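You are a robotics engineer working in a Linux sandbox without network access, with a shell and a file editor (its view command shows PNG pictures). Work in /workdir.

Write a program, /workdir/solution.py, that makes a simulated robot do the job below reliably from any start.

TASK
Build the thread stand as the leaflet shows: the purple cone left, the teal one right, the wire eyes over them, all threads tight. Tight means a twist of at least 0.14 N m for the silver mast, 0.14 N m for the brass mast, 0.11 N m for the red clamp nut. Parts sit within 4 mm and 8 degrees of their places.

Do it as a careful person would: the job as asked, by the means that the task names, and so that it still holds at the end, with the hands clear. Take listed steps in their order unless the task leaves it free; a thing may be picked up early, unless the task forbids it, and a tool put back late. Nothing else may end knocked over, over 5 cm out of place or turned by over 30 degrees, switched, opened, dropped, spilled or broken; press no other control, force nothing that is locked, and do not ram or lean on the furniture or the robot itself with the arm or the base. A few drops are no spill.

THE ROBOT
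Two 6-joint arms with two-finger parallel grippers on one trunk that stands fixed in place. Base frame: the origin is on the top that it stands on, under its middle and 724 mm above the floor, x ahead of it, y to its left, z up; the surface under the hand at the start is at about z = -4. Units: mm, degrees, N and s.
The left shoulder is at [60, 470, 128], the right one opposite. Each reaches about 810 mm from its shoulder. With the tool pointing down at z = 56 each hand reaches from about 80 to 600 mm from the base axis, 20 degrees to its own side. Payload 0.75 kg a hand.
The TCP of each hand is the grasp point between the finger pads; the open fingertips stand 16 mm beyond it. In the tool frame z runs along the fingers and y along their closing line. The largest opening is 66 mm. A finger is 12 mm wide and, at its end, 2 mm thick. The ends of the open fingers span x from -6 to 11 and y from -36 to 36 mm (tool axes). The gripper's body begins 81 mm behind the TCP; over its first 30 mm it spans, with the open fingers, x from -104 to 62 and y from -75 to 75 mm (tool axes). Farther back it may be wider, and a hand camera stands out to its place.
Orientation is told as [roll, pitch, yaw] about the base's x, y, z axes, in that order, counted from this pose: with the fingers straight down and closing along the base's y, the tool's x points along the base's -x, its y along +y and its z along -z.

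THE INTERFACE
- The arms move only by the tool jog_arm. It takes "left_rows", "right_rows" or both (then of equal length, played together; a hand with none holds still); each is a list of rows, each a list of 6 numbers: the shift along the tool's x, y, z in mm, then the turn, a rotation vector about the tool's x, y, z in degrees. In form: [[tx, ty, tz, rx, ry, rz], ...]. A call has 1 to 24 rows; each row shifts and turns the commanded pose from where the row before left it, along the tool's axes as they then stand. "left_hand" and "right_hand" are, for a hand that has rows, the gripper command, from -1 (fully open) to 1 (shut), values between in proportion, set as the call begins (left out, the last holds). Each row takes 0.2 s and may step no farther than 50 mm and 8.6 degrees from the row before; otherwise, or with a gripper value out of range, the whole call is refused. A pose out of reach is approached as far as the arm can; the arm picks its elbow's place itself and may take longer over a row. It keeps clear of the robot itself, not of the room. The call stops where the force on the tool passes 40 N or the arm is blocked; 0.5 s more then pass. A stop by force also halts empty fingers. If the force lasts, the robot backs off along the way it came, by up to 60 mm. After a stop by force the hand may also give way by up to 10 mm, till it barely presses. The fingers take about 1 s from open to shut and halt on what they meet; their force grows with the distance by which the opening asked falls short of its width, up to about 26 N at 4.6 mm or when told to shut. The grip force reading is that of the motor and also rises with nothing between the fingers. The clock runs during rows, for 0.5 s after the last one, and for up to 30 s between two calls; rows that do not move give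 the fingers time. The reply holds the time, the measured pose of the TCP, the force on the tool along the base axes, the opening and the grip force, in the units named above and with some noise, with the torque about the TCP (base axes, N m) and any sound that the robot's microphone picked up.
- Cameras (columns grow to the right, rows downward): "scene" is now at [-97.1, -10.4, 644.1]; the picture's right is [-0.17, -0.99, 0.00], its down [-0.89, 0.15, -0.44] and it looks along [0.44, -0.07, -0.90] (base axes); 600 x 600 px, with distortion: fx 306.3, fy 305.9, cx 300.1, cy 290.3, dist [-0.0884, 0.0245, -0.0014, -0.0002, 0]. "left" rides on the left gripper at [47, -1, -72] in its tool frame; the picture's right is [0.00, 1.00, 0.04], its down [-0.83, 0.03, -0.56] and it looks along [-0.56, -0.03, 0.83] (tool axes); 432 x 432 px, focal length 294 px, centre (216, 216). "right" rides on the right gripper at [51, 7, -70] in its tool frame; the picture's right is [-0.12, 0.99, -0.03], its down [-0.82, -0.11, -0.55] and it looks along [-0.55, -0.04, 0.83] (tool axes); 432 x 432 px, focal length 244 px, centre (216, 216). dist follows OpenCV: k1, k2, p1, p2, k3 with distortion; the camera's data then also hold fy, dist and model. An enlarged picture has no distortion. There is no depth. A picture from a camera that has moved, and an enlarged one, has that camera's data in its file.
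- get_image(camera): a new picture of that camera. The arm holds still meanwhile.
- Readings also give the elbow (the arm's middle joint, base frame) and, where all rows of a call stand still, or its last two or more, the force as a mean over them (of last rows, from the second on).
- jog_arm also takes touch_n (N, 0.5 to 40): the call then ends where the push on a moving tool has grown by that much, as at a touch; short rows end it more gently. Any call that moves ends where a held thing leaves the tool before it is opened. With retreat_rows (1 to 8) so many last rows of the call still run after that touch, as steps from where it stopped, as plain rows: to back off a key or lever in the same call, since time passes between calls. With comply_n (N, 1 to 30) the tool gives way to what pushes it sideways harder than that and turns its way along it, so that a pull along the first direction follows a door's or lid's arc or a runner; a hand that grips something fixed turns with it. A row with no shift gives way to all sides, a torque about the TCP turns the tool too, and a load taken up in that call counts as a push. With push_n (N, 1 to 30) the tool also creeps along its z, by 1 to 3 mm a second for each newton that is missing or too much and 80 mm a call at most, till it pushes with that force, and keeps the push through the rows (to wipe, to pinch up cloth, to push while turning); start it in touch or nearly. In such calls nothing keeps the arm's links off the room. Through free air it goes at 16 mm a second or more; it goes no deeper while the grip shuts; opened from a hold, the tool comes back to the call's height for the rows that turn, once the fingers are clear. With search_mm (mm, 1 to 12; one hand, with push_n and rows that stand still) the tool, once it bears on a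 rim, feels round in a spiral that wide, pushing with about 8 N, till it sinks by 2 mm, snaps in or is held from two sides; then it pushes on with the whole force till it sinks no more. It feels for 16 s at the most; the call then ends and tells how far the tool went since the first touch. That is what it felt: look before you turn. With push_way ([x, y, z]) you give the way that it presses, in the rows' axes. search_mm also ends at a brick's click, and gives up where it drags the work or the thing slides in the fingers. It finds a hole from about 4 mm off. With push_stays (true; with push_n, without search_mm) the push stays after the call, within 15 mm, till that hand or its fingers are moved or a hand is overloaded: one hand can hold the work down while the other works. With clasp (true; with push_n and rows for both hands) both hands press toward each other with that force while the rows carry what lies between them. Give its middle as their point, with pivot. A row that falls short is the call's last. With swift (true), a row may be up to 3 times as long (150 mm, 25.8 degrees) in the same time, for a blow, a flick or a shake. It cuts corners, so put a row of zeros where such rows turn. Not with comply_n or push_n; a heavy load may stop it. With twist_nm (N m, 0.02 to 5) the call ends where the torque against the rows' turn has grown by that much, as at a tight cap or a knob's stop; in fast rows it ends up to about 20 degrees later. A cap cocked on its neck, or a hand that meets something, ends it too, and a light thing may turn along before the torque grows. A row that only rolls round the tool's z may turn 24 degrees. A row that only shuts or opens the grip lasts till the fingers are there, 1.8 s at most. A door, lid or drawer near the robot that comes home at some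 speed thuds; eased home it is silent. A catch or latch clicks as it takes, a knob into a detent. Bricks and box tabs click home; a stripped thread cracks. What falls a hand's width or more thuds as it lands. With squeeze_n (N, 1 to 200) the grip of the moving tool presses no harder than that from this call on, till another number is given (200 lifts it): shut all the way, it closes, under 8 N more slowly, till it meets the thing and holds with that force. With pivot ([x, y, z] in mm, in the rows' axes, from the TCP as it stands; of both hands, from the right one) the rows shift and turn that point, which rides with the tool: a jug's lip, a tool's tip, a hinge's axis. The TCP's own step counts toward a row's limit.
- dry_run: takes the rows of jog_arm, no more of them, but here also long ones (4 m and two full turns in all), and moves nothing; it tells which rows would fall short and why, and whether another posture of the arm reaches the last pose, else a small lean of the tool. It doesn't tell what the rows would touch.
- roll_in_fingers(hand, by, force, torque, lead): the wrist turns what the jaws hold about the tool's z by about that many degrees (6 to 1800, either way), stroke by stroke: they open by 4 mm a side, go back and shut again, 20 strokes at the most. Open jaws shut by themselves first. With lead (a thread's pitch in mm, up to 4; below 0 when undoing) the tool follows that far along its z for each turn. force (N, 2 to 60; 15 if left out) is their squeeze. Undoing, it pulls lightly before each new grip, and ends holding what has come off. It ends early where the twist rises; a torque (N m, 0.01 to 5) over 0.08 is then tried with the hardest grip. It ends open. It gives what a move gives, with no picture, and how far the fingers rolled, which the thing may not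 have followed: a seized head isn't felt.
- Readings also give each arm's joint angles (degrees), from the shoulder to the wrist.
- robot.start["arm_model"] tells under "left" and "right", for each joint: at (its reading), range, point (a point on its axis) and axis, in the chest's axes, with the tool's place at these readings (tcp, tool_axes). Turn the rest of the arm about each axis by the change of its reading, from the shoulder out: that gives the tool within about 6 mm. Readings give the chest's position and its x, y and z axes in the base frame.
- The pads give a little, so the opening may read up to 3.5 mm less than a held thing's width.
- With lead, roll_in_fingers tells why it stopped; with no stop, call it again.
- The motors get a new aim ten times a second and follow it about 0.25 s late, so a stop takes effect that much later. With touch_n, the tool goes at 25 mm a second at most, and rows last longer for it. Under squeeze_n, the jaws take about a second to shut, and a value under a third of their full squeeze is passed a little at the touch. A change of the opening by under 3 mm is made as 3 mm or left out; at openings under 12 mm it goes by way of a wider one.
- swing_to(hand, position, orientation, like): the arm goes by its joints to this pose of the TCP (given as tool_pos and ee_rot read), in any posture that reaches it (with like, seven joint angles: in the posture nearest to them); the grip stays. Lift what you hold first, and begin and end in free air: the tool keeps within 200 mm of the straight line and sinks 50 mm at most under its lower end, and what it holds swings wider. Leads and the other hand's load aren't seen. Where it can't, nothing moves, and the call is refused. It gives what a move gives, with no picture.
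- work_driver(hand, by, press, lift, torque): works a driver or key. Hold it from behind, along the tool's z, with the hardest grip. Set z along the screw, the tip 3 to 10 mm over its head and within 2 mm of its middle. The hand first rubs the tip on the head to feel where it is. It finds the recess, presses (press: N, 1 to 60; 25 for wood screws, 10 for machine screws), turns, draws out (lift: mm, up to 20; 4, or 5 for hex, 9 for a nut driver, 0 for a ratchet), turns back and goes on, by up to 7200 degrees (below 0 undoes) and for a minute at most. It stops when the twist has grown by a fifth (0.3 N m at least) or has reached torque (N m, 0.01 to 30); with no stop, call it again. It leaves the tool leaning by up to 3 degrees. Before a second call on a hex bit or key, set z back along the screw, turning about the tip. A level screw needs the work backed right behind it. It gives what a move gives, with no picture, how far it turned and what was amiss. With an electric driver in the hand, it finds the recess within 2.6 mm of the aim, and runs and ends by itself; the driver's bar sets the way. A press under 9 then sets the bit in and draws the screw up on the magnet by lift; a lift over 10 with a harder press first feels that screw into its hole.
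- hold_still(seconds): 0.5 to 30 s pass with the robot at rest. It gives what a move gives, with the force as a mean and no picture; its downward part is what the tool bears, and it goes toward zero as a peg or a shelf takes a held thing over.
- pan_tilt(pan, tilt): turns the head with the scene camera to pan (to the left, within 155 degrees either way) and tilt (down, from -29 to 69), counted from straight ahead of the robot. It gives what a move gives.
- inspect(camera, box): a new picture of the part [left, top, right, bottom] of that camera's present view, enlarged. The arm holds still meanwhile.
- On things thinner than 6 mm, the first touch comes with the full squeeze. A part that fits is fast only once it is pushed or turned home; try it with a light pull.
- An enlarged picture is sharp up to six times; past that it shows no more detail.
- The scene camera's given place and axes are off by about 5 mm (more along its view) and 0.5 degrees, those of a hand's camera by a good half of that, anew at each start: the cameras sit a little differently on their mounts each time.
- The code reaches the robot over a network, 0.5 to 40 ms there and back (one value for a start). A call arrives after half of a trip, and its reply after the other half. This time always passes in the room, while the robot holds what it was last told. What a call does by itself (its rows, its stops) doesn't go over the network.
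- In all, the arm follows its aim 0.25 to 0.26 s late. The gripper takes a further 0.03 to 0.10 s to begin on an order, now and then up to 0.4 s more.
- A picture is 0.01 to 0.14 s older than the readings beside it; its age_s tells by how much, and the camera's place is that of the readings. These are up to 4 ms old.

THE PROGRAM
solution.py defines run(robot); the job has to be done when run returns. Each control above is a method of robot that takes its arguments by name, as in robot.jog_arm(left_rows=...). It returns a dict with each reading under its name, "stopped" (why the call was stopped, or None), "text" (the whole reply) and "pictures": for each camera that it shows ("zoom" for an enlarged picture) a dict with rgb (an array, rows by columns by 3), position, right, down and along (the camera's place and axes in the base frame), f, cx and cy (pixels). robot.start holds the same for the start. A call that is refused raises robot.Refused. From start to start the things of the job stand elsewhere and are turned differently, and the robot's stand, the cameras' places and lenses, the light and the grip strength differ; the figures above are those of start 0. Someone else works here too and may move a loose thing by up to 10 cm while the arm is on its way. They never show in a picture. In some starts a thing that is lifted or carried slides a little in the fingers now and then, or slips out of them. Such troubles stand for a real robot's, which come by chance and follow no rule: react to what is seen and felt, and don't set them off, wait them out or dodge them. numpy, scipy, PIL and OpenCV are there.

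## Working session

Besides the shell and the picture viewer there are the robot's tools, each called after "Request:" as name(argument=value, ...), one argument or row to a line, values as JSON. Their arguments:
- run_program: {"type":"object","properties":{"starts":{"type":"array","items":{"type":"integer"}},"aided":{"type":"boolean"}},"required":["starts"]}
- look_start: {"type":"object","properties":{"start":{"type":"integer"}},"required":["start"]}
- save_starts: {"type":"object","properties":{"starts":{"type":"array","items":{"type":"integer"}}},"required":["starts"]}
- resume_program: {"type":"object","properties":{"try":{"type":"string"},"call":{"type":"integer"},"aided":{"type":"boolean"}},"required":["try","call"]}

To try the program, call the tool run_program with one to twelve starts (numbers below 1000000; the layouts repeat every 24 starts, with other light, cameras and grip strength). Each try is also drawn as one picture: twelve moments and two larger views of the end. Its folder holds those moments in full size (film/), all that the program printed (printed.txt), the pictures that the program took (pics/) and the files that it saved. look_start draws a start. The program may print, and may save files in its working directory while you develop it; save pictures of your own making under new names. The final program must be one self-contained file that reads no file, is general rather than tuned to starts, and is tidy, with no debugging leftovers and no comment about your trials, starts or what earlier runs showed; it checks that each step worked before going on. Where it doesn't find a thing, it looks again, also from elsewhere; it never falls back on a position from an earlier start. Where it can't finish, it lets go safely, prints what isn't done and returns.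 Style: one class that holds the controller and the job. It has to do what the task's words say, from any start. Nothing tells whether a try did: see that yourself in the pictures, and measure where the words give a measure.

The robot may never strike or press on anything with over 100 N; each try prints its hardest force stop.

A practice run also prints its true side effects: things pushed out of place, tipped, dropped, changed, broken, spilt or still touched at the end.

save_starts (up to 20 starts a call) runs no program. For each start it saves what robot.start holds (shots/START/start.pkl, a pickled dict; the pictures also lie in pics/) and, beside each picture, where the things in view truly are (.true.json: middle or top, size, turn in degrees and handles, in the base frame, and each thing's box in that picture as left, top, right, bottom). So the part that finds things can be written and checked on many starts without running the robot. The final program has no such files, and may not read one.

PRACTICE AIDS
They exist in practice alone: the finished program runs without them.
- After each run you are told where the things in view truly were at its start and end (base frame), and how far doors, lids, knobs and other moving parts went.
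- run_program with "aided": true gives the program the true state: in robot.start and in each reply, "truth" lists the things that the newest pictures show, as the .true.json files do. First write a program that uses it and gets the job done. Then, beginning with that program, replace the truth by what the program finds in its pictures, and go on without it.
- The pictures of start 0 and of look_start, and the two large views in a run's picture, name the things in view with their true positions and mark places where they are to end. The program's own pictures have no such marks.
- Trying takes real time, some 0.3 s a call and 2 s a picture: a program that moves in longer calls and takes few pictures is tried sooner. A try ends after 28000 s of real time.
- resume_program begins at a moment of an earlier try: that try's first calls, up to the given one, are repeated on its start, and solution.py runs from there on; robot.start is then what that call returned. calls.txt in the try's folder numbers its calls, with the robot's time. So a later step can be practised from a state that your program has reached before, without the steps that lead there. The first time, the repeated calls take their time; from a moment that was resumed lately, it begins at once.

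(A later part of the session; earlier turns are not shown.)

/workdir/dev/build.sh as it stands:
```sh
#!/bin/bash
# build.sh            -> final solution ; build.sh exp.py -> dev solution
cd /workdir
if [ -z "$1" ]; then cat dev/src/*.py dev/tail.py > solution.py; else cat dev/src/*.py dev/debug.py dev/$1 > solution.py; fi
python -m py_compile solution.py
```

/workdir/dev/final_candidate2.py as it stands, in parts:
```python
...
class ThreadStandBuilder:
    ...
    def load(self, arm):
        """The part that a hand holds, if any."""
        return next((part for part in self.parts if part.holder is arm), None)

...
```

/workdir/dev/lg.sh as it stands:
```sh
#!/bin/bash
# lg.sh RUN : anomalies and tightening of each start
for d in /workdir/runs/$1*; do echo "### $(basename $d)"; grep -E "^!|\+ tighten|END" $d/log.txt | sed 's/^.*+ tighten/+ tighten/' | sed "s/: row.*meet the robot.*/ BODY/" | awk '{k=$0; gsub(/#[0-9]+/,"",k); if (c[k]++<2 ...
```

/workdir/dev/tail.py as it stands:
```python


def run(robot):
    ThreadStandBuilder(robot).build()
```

```bash
cd /workdir; grep -E "TRUE|^!|\+ tighten" runs/042_start93/log.txt | sed 's/^.*+ tighten/+ tighten/' | cut -c1-190; cat runs/042_start93/printed.txt; dev/build.sh full.py; tail -3 solution.py
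```

```text
!  #1017 reconsider guide bar 14->85% lean 0
!  #1017 skew 12.3 85%
!  #1039 reconsider guide bar 19->84% lean 0
!  #1039 skew 12.4 84%
!  #1070 reconsider guide bar 28->86% lean 0
!  #1070 skew 12.1 86%
+ tighten clamp nut True n 25 w [23.9 23.1 23.1 23.1 23.4] T [ 3  4 23 25 33] median 8
!  #1086 reconsider guide bar 15->85% lean 0
!  #1086 skew 12.0 85%
TRUE tight askew bar -80.0 nut -147.0 [302.0, -49.0, 238.0] brass 119.0 foot -92.0 0
!  #1090 reconsider guide bar 16->86% lean 0
!  #1090 skew 11.9 86%
!  #1130 reconsider guide bar 7->86% lean 0
!  #1130 skew 70.5 86%
!  #1157 reconsider guide bar 6->85% lean 0
!  #1157 skew 53.8 85%
!  #1185 reconsider guide bar 4->85% lean 0
!  #1185 skew 37.7 85%
!  #1223 reconsider guide bar 10->88% lean 0
!  #1223 skew 23.0 88%
!  #1274 reconsider guide bar 20->87% lean 0
!  #1274 skew 10.2 87%
!  #1322 skew 6.1 82%
!  #1373 skew 4.1 83%
!  #1415 skew 3.5 84%
!  #1435 skew 3.6 83%
+ tighten clamp nut True n 2 w [23.1 23.9] T [29 30] median 29
!  #1451 skew 3.5 82%
TRUE after bar -89.0 nut -151.0 [302.0, -48.0, 238.0] brass 119.0 foot -92.0 0
TRUE True 4.0
!  #1469 skew 3.5 80%
        return next(float(l.split()[1]) for l in open('/workdir/runs/%s/calls.txt'%d) if l.split()[0]==n)
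    return min(cands,key=lambda c:abs(t(c)-robot.start['time']))
def run(robot): Dev(Spy(robot)).build()
```

Request:
run_program(
  starts=[116,117,118,119,120,121],
)

```text
start 116: the program ran to its end; ended at 1533 s after 1423 calls; force stops 0; side effects: none; picture: runs/043_start116/film.png
truly, at the start (base frame, mm): thread guide bar middle [155.0, -39.0, 11.0], turned -82.0 degrees; wooden spindle middle [138.0, 135.0, 66.0], turned 30.0 degrees; cone saucer middle [105.0, 261.0, 12.0], turned -131.0 degrees; purple serger cone middle [309.0, -318.0, 56.0], turned 75.0 degrees; wooden spindle middle [175.0, -213.0, 66.0], turned 27.0 degrees; cone saucer middle [207.0, -266.0, 12.0], turned -93.0 degrees; teal serger cone middle [243.0, 180.0, 56.0], turned -112.0 degrees; silver mast middle [313.0, 119.0, 64.0], turned 149.0 degrees; brass mast middle [350.0, -152.0, 65.0], turned 177.0 degrees; red clamp nut middle [173.0, 102.0, 14.0], turned -176.0 degrees; thread stand foot middle [289.0, -25.0, 22.0], turned -84.0 degrees; thread stand parts board middle [243.0, -30.0, 9.0], turned -84.0 degrees; leaflet middle [542.0, -392.0, 126.0], turned -84.0 degrees; iron heat dial middle [740.0, 28.0, 233.0], turned to 0.0 degrees (shut 0.0, open 270.0); iron middle [738.0, 43.0, 230.0], turned -84.0 degrees
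truly, at the end (base frame, mm): thread guide bar middle [297.0, -25.0, 228.0], turned -84.0 degrees; cone saucer middle [256.0, 30.0, 47.0], turned -135.0 degrees; purple serger cone middle [257.0, 29.0, 95.0], turned 73.0 degrees; cone saucer middle [269.0, -87.0, 47.0], turned -33.0 degrees; teal serger cone middle [269.0, -87.0, 95.0], turned -99.0 degrees; silver mast middle [325.0, -22.0, 80.0], turned -118.0 degrees; brass mast middle [325.0, -22.0, 186.0], turned -85.0 degrees; red clamp nut middle [325.0, -22.0, 243.0], turned 143.0 degrees; leaflet middle [542.0, -392.0, 126.0], turned -84.0 degrees; orange t-shirt middle [335.0, -690.0, 19.0], its own corners (two of the hem, then the upper outer ends) [[354.0, -695.0, -6.0], [314.0, -641.0, -5.0], [288.0, -607.0, -1.0], [409.0, -755.0, -6.0]], the middle of its top edge [323.0, -576.0, -5.0], 24% lying open; thread stand foot middle [289.0, -26.0, 22.0], turned -84.0 degrees; thread stand parts board middle [243.0, -30.0, 9.0], turned -84.0 degrees
truly, parts that move: iron heat dial turns from 0 (shut) to 270 (open) degrees: 0 at the start, 0 to 0 on the way, 0 at the end
Mishap: the saucer is not where it was.

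start 117: the program ran to its end; ended at 1185 s after 1201 calls; force stops 0; side effects: none; picture: runs/043_start117/film.png
truly, at the start (base frame, mm): thread guide bar middle [132.0, -27.0, 11.0], turned 86.0 degrees; wooden spindle middle [138.0, 128.0, 64.0], turned 61.0 degrees; cone saucer middle [284.0, 287.0, 7.0], turned 24.0 degrees; purple serger cone middle [225.0, 181.0, 55.0], turned 50.0 degrees; wooden spindle middle [130.0, -213.0, 64.0], turned 166.0 degrees; cone saucer middle [177.0, -352.0, 12.0], turned 43.0 degrees; teal serger cone middle [263.0, -282.0, 55.0], turned -127.0 degrees; silver mast middle [301.0, -198.0, 63.0], turned 107.0 degrees; brass mast middle [308.0, 105.0, 64.0], turned -47.0 degrees; red clamp nut middle [251.0, -336.0, 14.0], turned 0.0 degrees; thread stand foot middle [264.0, -46.0, 22.0], turned -91.0 degrees; thread stand parts board middle [219.0, -45.0, 9.0], turned -91.0 degrees; leaflet middle [457.0, -410.0, 127.0], turned -91.0 degrees; iron heat dial middle [719.0, -52.0, 236.0], turned to 0.0 degrees (shut 0.0, open 270.0); iron middle [719.0, -37.0, 232.0], turned -91.0 degrees
truly, at the end (base frame, mm): thread guide bar middle [273.0, -45.0, 223.0], turned -93.0 degrees; wooden spindle middle [239.0, 12.0, 80.0], turned 43.0 degrees; cone saucer middle [239.0, 13.0, 46.0], turned -147.0 degrees; purple serger cone middle [238.0, 12.0, 93.0], turned 26.0 degrees; wooden spindle middle [237.0, -101.0, 80.0], turned 178.0 degrees; cone saucer middle [238.0, -102.0, 46.0], turned -104.0 degrees; teal serger cone middle [238.0, -101.0, 93.0], turned -72.0 degrees; silver mast middle [300.0, -46.0, 78.0], turned -77.0 degrees; brass mast middle [300.0, -46.0, 182.0], turned 114.0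 degrees; red clamp nut middle [300.0, -46.0, 238.0], turned -148.0 degrees; leaflet middle [457.0, -410.0, 127.0], turned -91.0 degrees; orange t-shirt middle [225.0, -711.0, 20.0], its own corners (two of the hem, then the upper outer ends) [[243.0, -719.0, -5.0], [210.0, -660.0, -5.0], [189.0, -623.0, -1.0], [289.0, -785.0, -5.0]], the middle of its top edge [227.0, -596.0, -5.0], 24% lying open; thread stand foot middle [265.0, -45.0, 22.0], turned -91.0 degrees; thread stand parts board middle [219.0, -44.0, 9.0], turned -91.0 degrees
truly, parts that move: iron heat dial turns from 0 (shut) to 270 (open) degrees: 0 at the start, 0 to 0 on the way, 0 at the end

start 118: the program ran to its end; ended at 1387 s after 1240 calls; force stops 0; side effects: none; picture: runs/043_start118/film.png
truly, at the start (base frame, mm): thread guide bar middle [147.0, -23.0, 16.0], turned 90.0 degrees; wooden spindle middle [117.0, 132.0, 72.0], turned -95.0 degrees; cone saucer middle [154.0, 180.0, 17.0], turned 36.0 degrees; purple serger cone middle [312.0, 269.0, 62.0], turned 43.0 degrees; wooden spindle middle [167.0, -220.0, 72.0], turned 109.0 degrees; cone saucer middle [227.0, -397.0, 5.0], turned -96.0 degrees; teal serger cone middle [355.0, -332.0, 62.0], turned 77.0 degrees; silver mast middle [296.0, 138.0, 70.0], turned 115.0 degrees; brass mast middle [331.0, -151.0, 71.0], turned 30.0 degrees; red clamp nut middle [219.0, -153.0, 20.0], turned 1.0 degrees; thread stand foot middle [277.0, -25.0, 28.0], turned -82.0 degrees; thread stand parts board middle [230.0, -31.0, 14.0], turned -82.0 degrees; leaflet middle [530.0, -340.0, 131.0], turned -81.0 degrees; iron heat dial middle [724.0, 44.0, 237.0], turned to 0.0 degrees (shut 0.0, open 270.0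); iron middle [722.0, 59.0, 233.0], turned -82.0 degrees
truly, at the end (base frame, mm): thread guide bar middle [284.0, -24.0, 237.0], turned -82.0 degrees; cone saucer middle [242.0, 29.0, 53.0], turned -19.0 degrees; purple serger cone middle [241.0, 29.0, 102.0], turned 5.0 degrees; cone saucer middle [258.0, -89.0, 53.0], turned -152.0 degrees; teal serger cone middle [259.0, -89.0, 102.0], turned 143.0 degrees; silver mast middle [313.0, -21.0, 86.0], turned -162.0 degrees; brass mast middle [313.0, -21.0, 194.0], turned 137.0 degrees; red clamp nut middle [313.0, -21.0, 253.0], turned 123.0 degrees; leaflet middle [530.0, -340.0, 131.0], turned -81.0 degrees; orange t-shirt middle [347.0, -688.0, 24.0], its own corners (two of the hem, then the upper outer ends) [[365.0, -693.0, 0.0], [323.0, -640.0, 0.0], [297.0, -607.0, 4.0], [422.0, -750.0, -1.0]], the middle of its top edge [330.0, -574.0, 0.0], 24% lying open; thread stand foot middle [276.0, -26.0, 28.0], turned -82.0 degrees; thread stand parts board middle [230.0, -32.0, 14.0], turned -82.0 degrees
truly, parts that move: iron heat dial turns from 0 (shut) to 270 (open) degrees: 0 at the start, 0 to 0 on the way, 0 at the end

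start 119: the program ran to its end; ended at 1518 s after 1357 calls; force stops 0; side effects: none; picture: runs/043_start119/film.png
truly, at the start (base frame, mm): thread guide bar middle [115.0, -16.0, 15.0], turned -93.0 degrees; wooden spindle middle [109.0, 149.0, 71.0], turned -30.0 degrees; cone saucer middle [309.0, 302.0, 16.0], turned -167.0 degrees; purple serger cone middle [142.0, 269.0, 61.0], turned 132.0 degrees; wooden spindle middle [123.0, -204.0, 71.0], turned -161.0 degrees; cone saucer middle [169.0, -358.0, 13.0], turned 150.0 degrees; teal serger cone middle [276.0, -335.0, 61.0], turned -81.0 degrees; silver mast middle [289.0, 151.0, 69.0], turned 97.0 degrees; brass mast middle [316.0, -172.0, 70.0], turned 160.0 degrees; red clamp nut middle [191.0, -221.0, 19.0], turned -145.0 degrees; thread stand foot middle [251.0, -22.0, 27.0], turned -88.0 degrees; thread stand parts board middle [204.0, -24.0, 13.0], turned -88.0 degrees; leaflet middle [476.0, -417.0, 130.0], turned -87.0 degrees; iron heat dial middle [704.0, 2.0, 230.0], turned to 0.0 degrees (shut 0.0, open 270.0); iron middle [703.0, 15.0, 227.0], turned -88.0 degrees; cream pillowcase middle [715.0, -389.0, 160.0], its own corners [[590.0, -211.0, 158.0], [591.0, -217.0, 159.0], [589.0, -216.0, 161.0], [597.0, -212.0, 162.0]], 28% lying open
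truly, at the end (base frame, mm): thread guide bar middle [260.0, -20.0, 235.0], turned -88.0 degrees; cone saucer middle [222.0, 36.0, 52.0], turned -138.0 degrees; purple serger cone middle [222.0, 36.0, 101.0], turned 110.0 degrees; cone saucer middle [227.0, -81.0, 52.0], turned -20.0 degrees; teal serger cone middle [225.0, -81.0, 101.0], turned -22.0 degrees; silver mast middle [288.0, -20.0, 85.0], turned -82.0 degrees; brass mast middle [288.0, -20.0, 192.0], turned -4.0 degrees; red clamp nut middle [288.0, -20.0, 251.0], turned 121.0 degrees; leaflet middle [476.0, -417.0, 130.0], turned -87.0 degrees; orange t-shirt middle [252.0, -688.0, 23.0], its own corners (two of the hem, then the upper outer ends) [[270.0, -696.0, -1.0], [234.0, -638.0, -1.0], [211.0, -603.0, 3.0], [321.0, -758.0, -2.0]], the middle of its top edge [247.0, -574.0, -1.0], 24% lying open; thread stand foot middle [251.0, -21.0, 27.0], turned -88.0 degrees
truly, parts that move: iron heat dial turns from 0 (shut) to 270 (open) degrees: 0 at the start, 0 to 0 on the way, 0 at the end

start 120: the program ran to its end; ended at 1323 s after 1251 calls; force stops 0; side effects: none; picture: runs/043_start120/film.png
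truly, at the start (base frame, mm): thread guide bar middle [148.0, -37.0, 13.0], turned 90.0 degrees; wooden spindle middle [150.0, 135.0, 67.0], turned 101.0 degrees; cone saucer middle [173.0, 233.0, 14.0], turned 70.0 degrees; purple serger cone middle [346.0, 271.0, 58.0], turned -178.0 degrees; wooden spindle middle [148.0, -208.0, 67.0], turned -121.0 degrees; cone saucer middle [189.0, -335.0, 14.0], turned 56.0 degrees; teal serger cone middle [276.0, -439.0, 15.0], turned 159.0 degrees; silver mast middle [304.0, -214.0, 65.0], turned 180.0 degrees; brass mast middle [333.0, 130.0, 66.0], turned -40.0 degrees; red clamp nut middle [151.0, -153.0, 16.0], turned 109.0 degrees; thread stand foot middle [280.0, -38.0, 24.0], turned -90.0 degrees; thread stand parts board middle [235.0, -37.0, 11.0], turned -90.0 degrees; leaflet middle [479.0, -399.0, 128.0], turned -90.0 degrees; iron heat dial middle [735.0, -36.0, 233.0], turned to 0.0 degrees (shut 0.0, open 270.0); iron middle [735.0, -21.0, 230.0], turned -90.0 degrees
truly, at the end (base frame, mm): thread guide bar middle [289.0, -40.0, 226.0], turned -91.0 degrees; cone saucer middle [256.0, 18.0, 48.0], turned 126.0 degrees; purple serger cone middle [256.0, 19.0, 96.0], turned 126.0 degrees; cone saucer middle [254.0, -95.0, 48.0], turned -9.0 degrees; teal serger cone middle [254.0, -95.0, 96.0], turned 94.0 degrees; silver mast middle [317.0, -41.0, 81.0], turned 81.0 degrees; brass mast middle [317.0, -41.0, 184.0], turned -167.0 degrees; red clamp nut middle [317.0, -41.0, 241.0], turned -46.0 degrees; leaflet middle [479.0, -399.0, 128.0], turned -90.0 degrees; orange t-shirt middle [254.0, -695.0, 20.0], its own corners (two of the hem, then the upper outer ends) [[269.0, -705.0, -3.0], [233.0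, -648.0, -3.0], [210.0, -609.0, 1.0], [318.0, -775.0, -4.0]], the middle of its top edge [253.0, -576.0, -2.0], 25% lying open; thread stand foot middle [281.0, -39.0, 24.0], turned -92.0 degrees; thread stand parts board middle [235.0, -37.0, 11.0], turned -90.0 degrees
truly, parts that move: iron heat dial turns from 0 (shut) to 270 (open) degrees: 0 at the start, 0 to 0 on the way, 0 at the end
Mishap: the guide bar has left the fingers.

start 121: the program ran to its end; ended at 1657 s after 1492 calls; force stops 0; side effects: none; picture: runs/043_start121/film.png
truly, at the start (base frame, mm): thread guide bar middle [150.0, -27.0, 16.0], turned 94.0 degrees; wooden spindle middle [116.0, 149.0, 72.0], turned 78.0 degrees; cone saucer middle [195.0, 138.0, 17.0], turned 172.0 degrees; purple serger cone middle [308.0, 254.0, 62.0], turned -91.0 degrees; wooden spindle middle [160.0, -205.0, 72.0], turned -82.0 degrees; cone saucer middle [236.0, -297.0, 17.0], turned -116.0 degrees; teal serger cone middle [360.0, -322.0, 62.0], turned 160.0 degrees; silver mast middle [295.0, 151.0, 70.0], turned -99.0 degrees; brass mast middle [320.0, -173.0, 71.0], turned -113.0 degrees; red clamp nut middle [131.0, -181.0, 19.0], turned 93.0 degrees; leaflet middle [519.0, -332.0, 131.0], turned -84.0 degrees; thread stand foot middle [273.0, -11.0, 28.0], turned -83.0 degrees; thread stand parts board middle [226.0, -17.0, 14.0], turned -83.0 degrees
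truly, at the end (base frame, mm): thread guide bar middle [281.0, -12.0, 238.0], turned -85.0 degrees; cone saucer middle [239.0, 44.0, 52.0], turned -169.0 degrees; purple serger cone middle [238.0, 43.0, 102.0], turned -131.0 degrees; cone saucer middle [252.0, -74.0, 52.0], turned -48.0 degrees; teal serger cone middle [252.0, -74.0, 102.0], turned -123.0 degrees; silver mast middle [309.0, -9.0, 86.0], turned -8.0 degrees; brass mast middle [309.0, -9.0, 194.0], turned -2.0 degrees; red clamp nut middle [309.0, -9.0, 253.0], turned -113.0 degrees; leaflet middle [519.0, -332.0, 131.0], turned -84.0 degrees; orange t-shirt middle [330.0, -675.0, 24.0], its own corners (two of the hem, then the upper outer ends) [[348.0, -681.0, -1.0], [307.0, -627.0, -1.0], [281.0, -594.0, 3.0], [404.0, -739.0, -1.0]], the middle of its top edge [315.0, -562.0, -1.0], 24% lying open
truly, parts that move: iron heat dial turns from 0 (shut) to 270 (open) degrees: 0 at the start, 0 to 0 on the way, 0 at the end
Mishap: the saucer is not where it was.
```

```bash
cd /workdir; dev/lg.sh 043 160 14; dev/build.sh; cmp solution.py dev/final_candidate2.py && echo final2; tail -5 solution.py; grep -nE "open\(|pickle|truth|log\(" solution.py; python3 -m pyflakes solution.py 2>&1 | head
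```

```text
### 043_start116
+ tighten silver mast True n 35 w [21.9 21.9 21.9 22.5 23.2] T [13 15 16 28 28] median 0
+ tighten brass mast True n 22 w [22.1 22.1 22.1 22.1 22.1] T [-7  5 12 20 45] median 3
!  #515 weak saucer 5%
!  #522 find saucer right False 57% [ -59. -228.    6.] lean 1 was [ -59. -228.    6.]
!! #522 the saucer is not where it was ['mount', 'grasp', 'reach_in']
!  #540 find saucer scene True 88% [   2. -197.    7.] lean 1 
+ tighten clamp nut True n 15 w [24.  23.8 23.8 24.  24.4] T [ 6 14 26 27 27] median 6
== END [] t=1530
### 043_start117
+ tighten silver mast True n 33 w [22.5 21.9 21.3 21.6 22.5] T [ 3 -7  2 36 24] median 2
+ tighten brass mast True n 27 w [21.3 21.3 21.3 21.3 21.9] T [15 22 16 29 42] median 2
+ tighten clamp nut True n 29 w [24.6 24.  23.1 23.1 23.1] T [13  9 14 26 34] median 9
== END [] t=1182
### 043_start118
!  #100 track silver mast 70->74% [-0.1  0.   0.1  0.3 -0.1 -3.6]
+ tighten silver mast True n 34 w [22.1 22.1 22.1 22.4 23.4] T [ 6 12 25 39 32] median 3
+ tighten brass mast True n 31 w [22.4 22.4 22.4 22.8 23.4] T [ 6 14 29 37 32] median 2
+ tighten clamp nut True n 42 w [25.7 25.7 25.7 25.4 25.7] T [13 25 19 27 22] median 5
== END [] t=1383
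### 043_start119
+ tighten silver mast True n 29 w [22. 22. 22. 22. 22.] T [19 13 16 23 49] median 2
+ tighten brass mast True n 30 w [22.4 22.4 22.  22.8 23.6] T [-15  22  20  36  31] median 2
+ tighten clamp nut True n 14 w [23.9 23.9 23.9 24.3 25.1] T [11 16 29 27 19] median 9
== END [] t=1514
### 043_start120
+ tighten silver mast True n 37 w [21.4 21.4 21.4 21.4 22.4] T [ 0  8 20 36 29] median 0
+ tighten brass mast True n 28 w [22.2 22.2 22.2 22.4 23. ] T [ 1 25 19 33 33] median 4
!  #966 jog_arm: stopped in row 4 (right hand): the held thing left the tool; the commanded pose is now the measured one
!! #966 the guide bar has left the fingers ['mount', 'insert', 'glide', 'follow']
+ tighten clamp nut True n 23 w [23.3 23.2 23.2 23.2 23.2] T [10 13 11 26 33] median 8
== END [] t=1320
### 043_start121
+ tighten silver mast True n 31 w [22.4 22.4 22.4 23.  23.8] T [-7 18 14 33 27] median 2
+ tighten brass mast True n 30 w [22.4 22.4 22.4 22.4 23. ] T [ 4  8 16 24 43] median 5
!  #761 weak saucer 1%
!  #763 find saucer right True 86% [  18. -227.    7.] lean 0 was [ -23. -269.    6.]
!! #763 the saucer is not where it was ['mount', 'grasp', 'reach_in']
!  #909 track purple cone 82->87% [ 0.  -0.  -0.  -0.  -0.1 -0.4]
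!  #1111 track clamp nut 69->74% [-0.  -0.2  0.  -0.4 -0.3  0.5]
+ tighten clamp nut True n 36 w [25.8 25.2 24.1 24.1 24.4] T [13  4  6 31 38] median 7
== END [] t=1653
final2
                print(f"Not done: the {part.name} is not fast in its place.")


def run(robot):
    ThreadStandBuilder(robot).build()
498:    image = np.log(cv2.GaussianBlur(image.astype(np.float32), (0, 0), 0.8) + 40)
python3.13: No module named pyflakes
```

Request:
run_program(
  starts=[122,123,124,125,126,127],
)

```text
start 122: the program ran to its end; ended at 1340 s after 1202 calls; force stops 0; side effects: none; picture: runs/044_start122/film.png
truly, at the start (base frame, mm): thread guide bar middle [141.0, -95.0, 15.0], turned 102.0 degrees; wooden spindle middle [75.0, 82.0, 71.0], turned 73.0 degrees; cone saucer middle [187.0, 259.0, 15.0], turned -147.0 degrees; purple serger cone middle [195.0, 72.0, 62.0], turned 121.0 degrees; wooden spindle middle [185.0, -268.0, 71.0], turned 128.0 degrees; cone saucer middle [202.0, -330.0, 16.0], turned 50.0 degrees; teal serger cone middle [377.0, -313.0, 62.0], turned -160.0 degrees; silver mast middle [294.0, 89.0, 70.0], turned 43.0 degrees; brass mast middle [344.0, -186.0, 71.0], turned 105.0 degrees; red clamp nut middle [313.0, -358.0, 18.0], turned 90.0 degrees; thread stand foot middle [274.0, -61.0, 27.0], turned -76.0 degrees; thread stand parts board middle [228.0, -73.0, 13.0], turned -76.0 degrees; leaflet middle [555.0, -347.0, 130.0], turned -75.0 degrees; iron heat dial middle [712.0, 54.0, 231.0], turned to 0.0 degrees (shut 0.0, open 270.0); iron middle [709.0, 67.0, 228.0], turned -76.0 degrees; orange t-shirt middle [411.0, -714.0, 23.0], its own corners (two of the hem, then the upper outer ends) [[430.0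, -717.0, -2.0], [383.0, -669.0, -2.0], [353.0, -639.0, 2.0], [493.0, -768.0, -2.0]], the middle of its top edge [383.0, -603.0, -1.0], 24% lying open
truly, at the end (base frame, mm): thread guide bar middle [283.0, -57.0, 237.0], turned -82.0 degrees; wooden spindle middle [235.0, -10.0, 87.0], turned 96.0 degrees; cone saucer middle [234.0, -10.0, 52.0], turned 160.0 degrees; purple serger cone middle [236.0, -10.0, 101.0], turned 127.0 degrees; wooden spindle middle [262.0, -126.0, 87.0], turned 173.0 degrees; cone saucer middle [262.0, -126.0, 52.0], turned 118.0 degrees; teal serger cone middle [262.0, -127.0, 101.0], turned -88.0 degrees; silver mast middle [311.0, -53.0, 85.0], turned -51.0 degrees; brass mast middle [311.0, -53.0, 194.0], turned 24.0 degrees; red clamp nut middle [311.0, -53.0, 253.0], turned 29.0 degrees; leaflet middle [555.0, -347.0, 130.0], turned -75.0 degrees; thread stand parts board middle [228.0, -73.0, 13.0], turned -76.0 degrees; thread stand foot middle [275.0, -62.0, 27.0], turned -76.0 degrees; orange t-shirt middle [411.0, -714.0, 23.0], its own corners (two of the hem, then the upper outer ends) [[430.0, -717.0, -2.0], [383.0, -669.0, -2.0], [353.0, -639.0, 2.0], [493.0, -768.0, -2.0]], the middle of its top edge [383.0, -603.0, -1.0], 24% lying open
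truly, parts that move: iron heat dial turns from 0 (shut) to 270 (open) degrees: 0 at the start, 0 to 0 on the way, 0 at the end
Mishap: the fingers have missed the saucer.

start 123: the program ran to its end; ended at 1440 s after 1246 calls; force stops 0; side effects: none; picture: runs/044_start123/film.png
truly, at the start (base frame, mm): thread guide bar middle [126.0, -18.0, 9.0], turned 96.0 degrees; wooden spindle middle [109.0, 149.0, 63.0], turned 112.0 degrees; cone saucer middle [187.0, 152.0, 10.0], turned -102.0 degrees; purple serger cone middle [288.0, 209.0, 54.0], turned 111.0 degrees; wooden spindle middle [134.0, -197.0, 63.0], turned 145.0 degrees; cone saucer middle [189.0, -333.0, 10.0], turned 106.0 degrees; teal serger cone middle [295.0, -323.0, 54.0], turned -93.0 degrees; silver mast middle [290.0, -183.0, 62.0], turned 44.0 degrees; brass mast middle [269.0, 160.0, 63.0], turned -72.0 degrees; red clamp nut middle [209.0, -196.0, 12.0], turned -170.0 degrees; leaflet middle [486.0, -354.0, 124.0], turned -84.0 degrees; thread stand foot middle [254.0, -15.0, 20.0], turned -86.0 degrees; thread stand parts board middle [208.0, -18.0, 7.0], turned -86.0 degrees; cream pillowcase middle [731.0, -366.0, 154.0], its own corners [[600.0, -192.0, 152.0], [601.0, -199.0, 153.0], [599.0, -197.0, 155.0], [607.0, -193.0, 156.0]], 28% lying open; ironing board middle [727.0, -271.0, -290.0], turned -86.0 degrees; iron heat dial middle [706.0, 23.0, 227.0], turned to 0.0 degrees (shut 0.0, open 270.0)
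truly, at the end (base frame, mm): thread guide bar middle [262.0, -15.0, 224.0], turned -87.0 degrees; cone saucer middle [224.0, 41.0, 44.0], turned -159.0 degrees; purple serger cone middle [226.0, 41.0, 92.0], turned 65.0 degrees; cone saucer middle [231.0, -75.0, 44.0], turned -141.0 degrees; teal serger cone middle [230.0, -76.0, 92.0], turned -25.0 degrees; silver mast middle [290.0, -14.0, 77.0], turned -126.0 degrees; brass mast middle [290.0, -14.0, 182.0], turned -1.0 degrees; red clamp nut middle [290.0, -14.0, 239.0], turned 106.0 degrees; leaflet middle [486.0, -354.0, 124.0], turned -84.0 degrees; orange t-shirt middle [278.0, -681.0, 17.0], its own corners (two of the hem, then the upper outer ends) [[296.0, -687.0, -7.0], [258.0, -631.0, -7.0], [234.0, -597.0, -3.0], [349.0, -748.0, -8.0]], the middle of its top edge [269.0, -566.0, -7.0], 24% lying open
truly, parts that move: iron heat dial turns from 0 (shut) to 270 (open) degrees: 0 at the start, 0 to 0 on the way, 0 at the end

start 124: the program ran to its end; ended at 1425 s after 1380 calls; force stops 0; side effects: none; picture: runs/044_start124/film.png
truly, at the start (base frame, mm): thread guide bar middle [142.0, -40.0, 14.0], turned 103.0 degrees; wooden spindle middle [119.0, 138.0, 70.0], turned -51.0 degrees; cone saucer middle [112.0, 248.0, 15.0], turned -145.0 degrees; purple serger cone middle [251.0, -221.0, 60.0], turned -116.0 degrees; wooden spindle middle [150.0, -212.0, 70.0], turned 151.0 degrees; cone saucer middle [192.0, -370.0, 11.0], turned -30.0 degrees; teal serger cone middle [242.0, 294.0, 60.0], turned -95.0 degrees; silver mast middle [294.0, 153.0, 68.0], turned 52.0 degrees; brass mast middle [323.0, -177.0, 69.0], turned -158.0 degrees; red clamp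 nut middle [214.0, -173.0, 18.0], turned -98.0 degrees; thread stand foot middle [268.0, -25.0, 26.0], turned -85.0 degrees; thread stand parts board middle [222.0, -29.0, 12.0], turned -85.0 degrees; leaflet middle [499.0, -366.0, 129.0], turned -85.0 degrees; iron heat dial middle [720.0, 19.0, 241.0], turned to 0.0 degrees (shut 0.0, open 270.0); iron middle [718.0, 35.0, 238.0], turned -85.0 degrees
truly, at the end (base frame, mm): thread guide bar middle [280.0, -22.0, 233.0], turned -84.0 degrees; cone saucer middle [237.0, 32.0, 51.0], turned -117.0 degrees; purple serger cone middle [236.0, 32.0, 99.0], turned -136.0 degrees; cone saucer middle [249.0, -86.0, 51.0], turned 145.0 degrees; teal serger cone middle [249.0, -86.0, 99.0], turned -95.0 degrees; silver mast middle [307.0, -20.0, 84.0], turned -142.0 degrees; brass mast middle [307.0, -20.0, 190.0], turned 17.0 degrees; red clamp nut middle [307.0, -20.0, 248.0], turned 140.0 degrees; leaflet middle [499.0, -366.0, 129.0], turned -85.0 degrees; orange t-shirt middle [302.0, -690.0, 23.0], its own corners (two of the hem, then the upper outer ends) [[321.0, -697.0, -2.0], [282.0, -641.0, -2.0], [257.0, -607.0, 2.0], [374.0, -757.0, -2.0]], the middle of its top edge [292.0, -576.0, -2.0], 24% lying open; thread stand foot middle [271.0, -24.0, 26.0], turned -84.0 degrees; thread stand parts board middle [223.0, -28.0, 12.0], turned -85.0 degrees
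truly, parts that move: iron heat dial turns from 0 (shut) to 270 (open) degrees: 0 at the start, 0 to 0 on the way, 0 at the end
Mishap: the silver mast is not seen in the fingers.

start 125: the program ran to its end; ended at 1245 s after 1085 calls; force stops 0; side effects: none; picture: runs/044_start125/film.png
truly, at the start (base frame, mm): thread guide bar middle [145.0, -52.0, 16.0], turned 101.0 degrees; wooden spindle middle [126.0, 108.0, 69.0], turned 64.0 degrees; cone saucer middle [146.0, 226.0, 17.0], turned 65.0 degrees; purple serger cone middle [336.0, -286.0, 60.0], turned -66.0 degrees; wooden spindle middle [135.0, -238.0, 69.0], turned -8.0 degrees; cone saucer middle [169.0, -320.0, 17.0], turned -87.0 degrees; teal serger cone middle [268.0, 178.0, 60.0], turned 68.0 degrees; silver mast middle [294.0, 124.0, 67.0], turned 16.0 degrees; brass mast middle [336.0, -187.0, 68.0], turned 89.0 degrees; red clamp nut middle [190.0, -180.0, 19.0], turned 98.0 degrees; thread stand foot middle [269.0, -48.0, 27.0], turned -85.0 degrees; thread stand parts board middle [225.0, -52.0, 14.0], turned -85.0 degrees; leaflet middle [504.0, -405.0, 132.0], turned -85.0 degrees; iron heat dial middle [722.0, -3.0, 233.0], turned to 0.0 degrees (shut 0.0, open 270.0); iron middle [721.0, 11.0, 230.0], turned -85.0 degrees
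truly, at the end (base frame, mm): thread guide bar middle [278.0, -50.0, 225.0], turned -87.0 degrees; wooden spindle middle [240.0, 4.0, 84.0], turned 59.0 degrees; cone saucer middle [241.0, 4.0, 50.0], turned 86.0 degrees; purple serger cone middle [241.0, 3.0, 97.0], turned -2.0 degrees; wooden spindle middle [247.0, -108.0, 84.0], turned 4.0 degrees; cone saucer middle [248.0, -108.0, 50.0], turned -143.0 degrees; teal serger cone middle [247.0, -109.0, 97.0], turned 81.0 degrees; silver mast middle [304.0, -48.0, 82.0], turned -14.0 degrees; brass mast middle [304.0, -48.0, 184.0], turned 74.0 degrees; red clamp nut middle [304.0, -48.0, 240.0], turned 153.0 degrees; leaflet middle [504.0, -405.0, 132.0], turned -85.0 degrees; orange t-shirt middle [305.0, -714.0, 25.0], its own corners (two of the hem, then the upper outer ends) [[323.0, -720.0, 0.0], [284.0, -665.0, 0.0], [259.0, -631.0, 4.0], [377.0, -780.0, 0.0]], the middle of its top edge [294.0, -599.0, 0.0], 24% lying open; thread stand foot middle [269.0, -50.0, 27.0], turned -86.0 degrees; thread stand parts board middle [224.0, -52.0, 14.0], turned -85.0 degrees
truly, parts that move: iron heat dial turns from 0 (shut) to 270 (open) degrees: 0 at the start, 0 to 0 on the way, 0 at the end

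start 126: the program ran to its end; ended at 1323 s after 1198 calls; force stops 0; side effects: none; picture: runs/044_start126/film.png
truly, at the start (base frame, mm): thread guide bar middle [155.0, -10.0, 13.0], turned 99.0 degrees; wooden spindle middle [111.0, 153.0, 68.0], turned -79.0 degrees; cone saucer middle [241.0, 284.0, 14.0], turned 93.0 degrees; purple serger cone middle [228.0, 168.0, 59.0], turned -168.0 degrees; wooden spindle middle [176.0, -189.0, 68.0], turned -90.0 degrees; cone saucer middle [225.0, -345.0, 9.0], turned 161.0 degrees; teal serger cone middle [328.0, -238.0, 59.0], turned -70.0 degrees; silver mast middle [344.0, -109.0, 66.0], turned 105.0 degrees; brass mast middle [297.0, 145.0, 67.0], turned -68.0 degrees; red clamp nut middle [351.0, 154.0, 10.0], turned -175.0 degrees; thread stand foot middle [274.0, 6.0, 25.0], turned -79.0 degrees; thread stand parts board middle [229.0, -2.0, 11.0], turned -79.0 degrees; leaflet middle [546.0, -301.0, 128.0], turned -81.0 degrees; iron heat dial middle [720.0, 95.0, 239.0], turned to 0.0 degrees (shut 0.0, open 270.0); iron middle [716.0, 110.0, 235.0], turned -79.0 degrees
truly, at the end (base frame, mm): thread guide bar middle [282.0, 8.0, 230.0], turned -80.0 degrees; cone saucer middle [238.0, 58.0, 49.0], turned 151.0 degrees; purple serger cone middle [238.0, 58.0, 97.0], turned -179.0 degrees; wooden spindle middle [259.0, -56.0, 83.0], turned -69.0 degrees; cone saucer middle [259.0, -57.0, 49.0], turned -66.0 degrees; teal serger cone middle [260.0, -56.0, 97.0], turned -11.0 degrees; silver mast middle [310.0, 12.0, 82.0], turned 157.0 degrees; brass mast middle [310.0, 12.0, 187.0], turned 19.0 degrees; red clamp nut middle [310.0, 12.0, 245.0], turned 3.0 degrees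; leaflet middle [546.0, -301.0, 128.0], turned -81.0 degrees; orange t-shirt middle [374.0, -653.0, 22.0], its own corners (two of the hem, then the upper outer ends) [[393.0, -657.0, -3.0], [349.0, -606.0, -3.0], [321.0, -574.0, 1.0], [453.0, -712.0, -3.0]], the middle of its top edge [352.0, -540.0, -3.0], 24% lying open
truly, parts that move: iron heat dial turns from 0 (shut) to 270 (open) degrees: 0 at the start, 0 to 0 on the way, 0 at the end
Mishap: the clamp nut is not where it was.

start 127: the program ran to its end; ended at 1354 s after 1289 calls; force stops 0; side effects: none; picture: runs/044_start127/film.png
truly, at the start (base frame, mm): thread guide bar middle [128.0, -68.0, 14.0], turned 96.0 degrees; wooden spindle middle [97.0, 109.0, 67.0], turned -113.0 degrees; cone saucer middle [26.0, 165.0, 11.0], turned 123.0 degrees; purple serger cone middle [258.0, 234.0, 58.0], turned -146.0 degrees; wooden spindle middle [143.0, -226.0, 67.0], turned -157.0 degrees; cone saucer middle [186.0, -332.0, 15.0], turned 113.0 degrees; teal serger cone middle [303.0, -294.0, 58.0], turned -21.0 degrees; silver mast middle [284.0, 110.0, 66.0], turned 40.0 degrees; brass mast middle [308.0, -185.0, 67.0], turned 94.0 degrees; red clamp nut middle [176.0, -226.0, 18.0], turned 60.0 degrees; leaflet middle [503.0, -388.0, 130.0], turned -83.0 degrees; orange t-shirt middle [315.0, -704.0, 23.0], its own corners (two of the hem, then the upper outer ends) [[334.0, -709.0, -1.0], [292.0, -656.0, -1.0], [266.0, -623.0, 3.0], [390.0, -767.0, -2.0]], the middle of its top edge [299.0, -590.0, -1.0], 24% lying open
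truly, at the end (base frame, mm): thread guide bar middle [257.0, -42.0, 225.0], turned -84.0 degrees; cone saucer middle [216.0, 11.0, 49.0], turned -124.0 degrees; purple serger cone middle [217.0, 11.0, 96.0], turned 172.0 degrees; cone saucer middle [230.0, -102.0, 49.0], turned 39.0 degrees; teal serger cone middle [230.0, -103.0, 96.0], turned 26.0 degrees; silver mast middle [284.0, -39.0, 81.0], turned 99.0 degrees; brass mast middle [284.0, -39.0, 184.0], turned 173.0 degrees; red clamp nut middle [284.0, -39.0, 239.0], turned -76.0 degrees; leaflet middle [503.0, -388.0, 130.0], turned -83.0 degrees; orange t-shirt middle [315.0, -704.0, 23.0], its own corners (two of the hem, then the upper outer ends) [[334.0, -709.0, -1.0], [292.0, -656.0, -1.0], [266.0, -623.0, 3.0], [390.0, -767.0, -2.0]], the middle of its top edge [299.0, -590.0, -1.0], 24% lying open; thread stand foot middle [249.0, -43.0, 26.0], turned -84.0 degrees; thread stand parts board middle [204.0, -47.0, 12.0], turned -82.0 degrees
truly, parts that move: iron heat dial turns from 0 (shut) to 270 (open) degrees: 0 at the start, 0 to 0 on the way, 0 at the end
```

```bash
cd /workdir; cat > dev/strip.py <<'E'
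import sys, glob, json, os
from PIL import Image, ImageDraw
import numpy as np
run,lo,hi=sys.argv[1],int(sys.argv[2]),int(sys.argv[3]); head=len(sys.argv)<5
fs=sorted(glob.glob('/workdir/runs/%s/pics/*_zoom.json'%run), key=lambda f:int(os.path.basename(f).split('_')[0]))
sel=[];last=None
for f in fs:
    n=int(os.path.basename(f).split('_')[0]); j=json.load(open(f))
    key=(tuple(j['position']),j['f'],j['cx'],j['age_s'])
    if key==last: continue
    last=key
    if lo<=n<=hi and (j['position'][2]>600 or not head): sel.append((n,f))
cols=6; S=250
W=Image.new('RGB',(cols*S,((len(sel)-1)//cols+1)*S))
for i,(n,f) in enumerate(sel):
    im=Image.open(f[:-5]+'.png').convert('RGB').resize((S,S),Image.LANCZOS)
    ImageDraw.Draw(im).text((4,4),str(n),fill='red'); W.paste(im,(i%cols*S,i//cols*S))
W.save('/tmp/strip.png'); print(len(sel),W.size)
E
python3 dev/strip.py 044_start122 990 9999;  awk '$1>1060' runs/044_start122/calls.txt | awk '{printf "%s", substr($4,1,1)} END{print ""}'
```

```text
28 (1500, 1250)
jjjjjjjjjjjjjjjjjjjjjjjjjjjjjjjjjjjjjjjjjjjjjjjjjjjjjjjjjjjjiiiiiiiiijjgiijjjjjjjjjiiijjjjjjjjjjjjjjjjjjjjjjjjjjjjjjiiiiiiiiijjiiiiiiiiiiiiiii
```

View /tmp/strip.png

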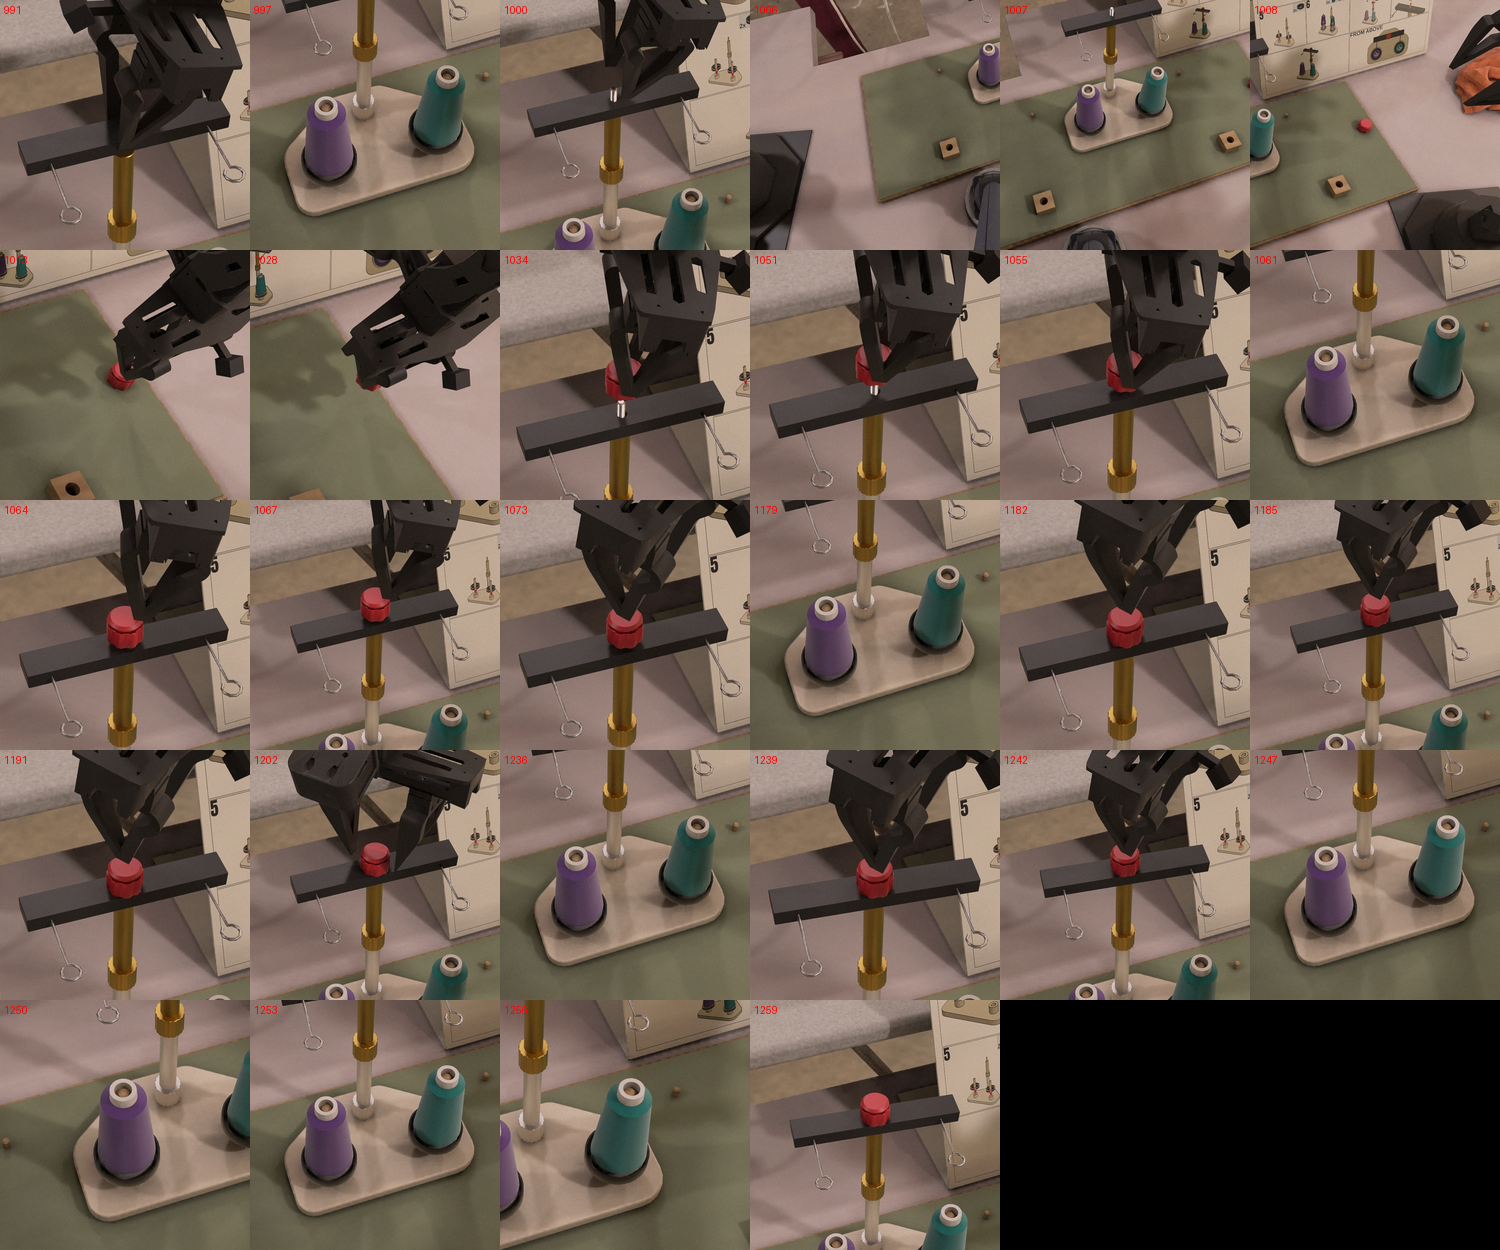

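```bash
cd /workdir; python3 - <<'E'
from PIL import Image, ImageDraw, ImageOps
import json, numpy as np
P='runs/044_start122/pics/%d_zoom'
def crop(n,p,r=20):
    j=json.load(open(P%n+'.json')); im=Image.open(P%n+'.png').convert('RGB')
    d=np.array(p)-j['position']; z=d@j['along']; u=j['cx']+j['f']*(d@j['right'])/z; v=j['cy']+j['f']*(d@j['down'])/z; s=r*j['f']/z
    c=im.transform((380,380),Image.EXTENT,(u-s,v-s,u+s,v+s),Image.BICUBIC); c=ImageOps.autocontrast(c,1,preserve_tone=True)
    ImageDraw.Draw(c).text((4,4),str(n),fill='red'); return c
brass=(311,-53,143); silver=(311,-53,35)
cols=[((1182,1239),brass,24),((1186,1243),brass,36),((1179,1236),silver,24),((1180,1237),silver,36)]
W=Image.new('RGB',(4*380,760))
for i,(ns,p,r) in enumerate(cols):
    for k,n in enumerate(ns): W.paste(crop(n,p,r),(i*380,k*380))
W.save('/tmp/z.png')
E
grep -h "skew" -B3 runs/031_start60/log.txt | grep -E "skew|tighten" | sed 's/^.*+ tighten/+ tighten/' | cut -c1-120 | head -12; grep -l "skew -[45]" runs/03*/log.txt
```

```text
+ #1077 skew -0.1 85%
+ #1253 skew -0.2 84%
+ tighten clamp nut True n 16 w [23.9 24.5 23.9 24.1 24.7] T [13 -9 21 28 25] median 7
!  #1315 skew 8.0 84%
!  #1371 skew 157.1 87%
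!  #1406 skew 140.0 84%
!  #1433 skew 123.2 88%
!  #1457 skew 106.4 89%
!  #1482 skew 89.0 89%
!  #1512 skew 72.1 83%
!  #1551 skew 53.9 86%
!  #1583 skew 36.5 85%
runs/032_start66/log.txt
runs/032_start84/log.txt
```

View /tmp/z.png

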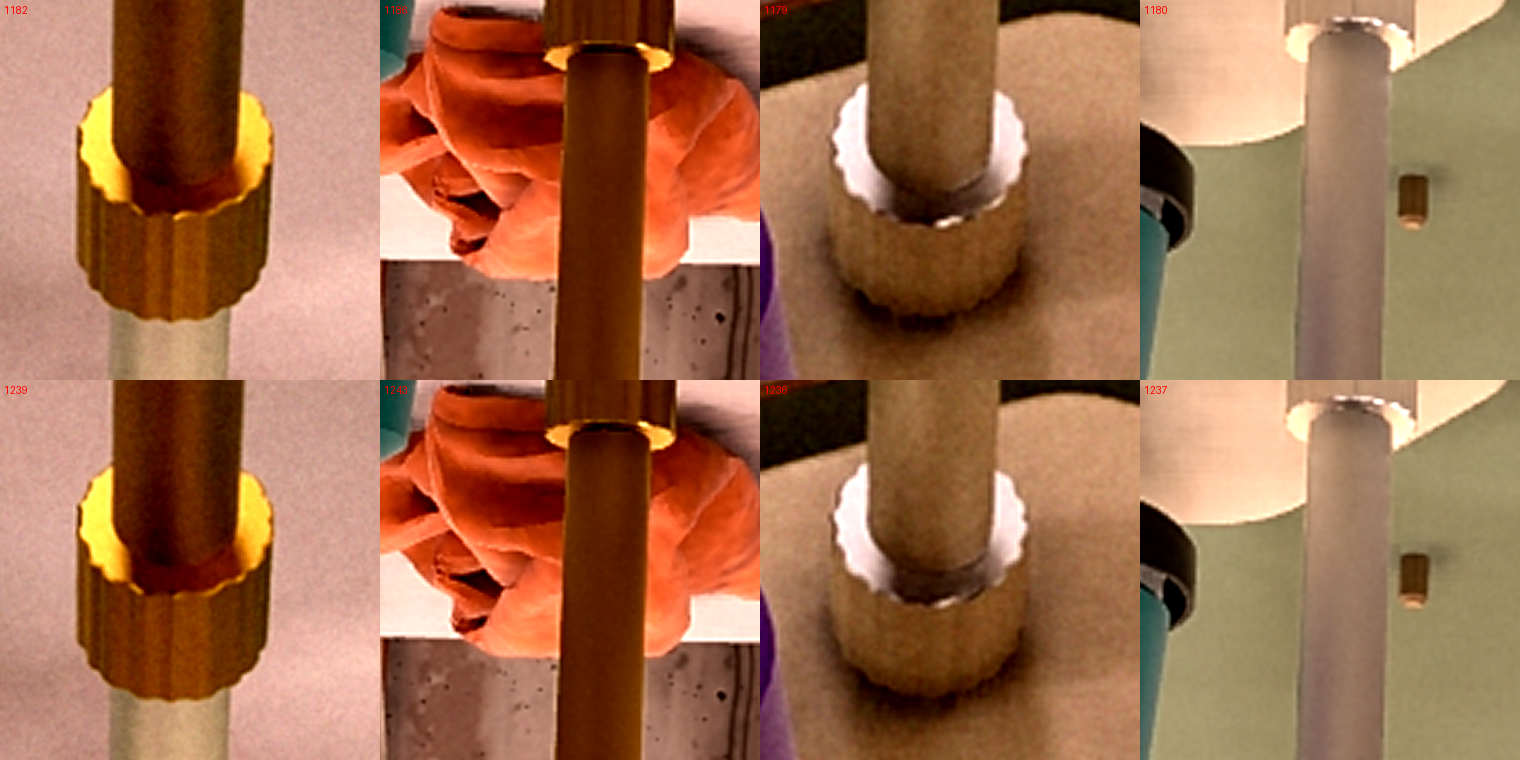

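```bash
cd /workdir; cmp solution.py dev/final_candidate2.py && echo unchanged
```

```text
unchanged
```

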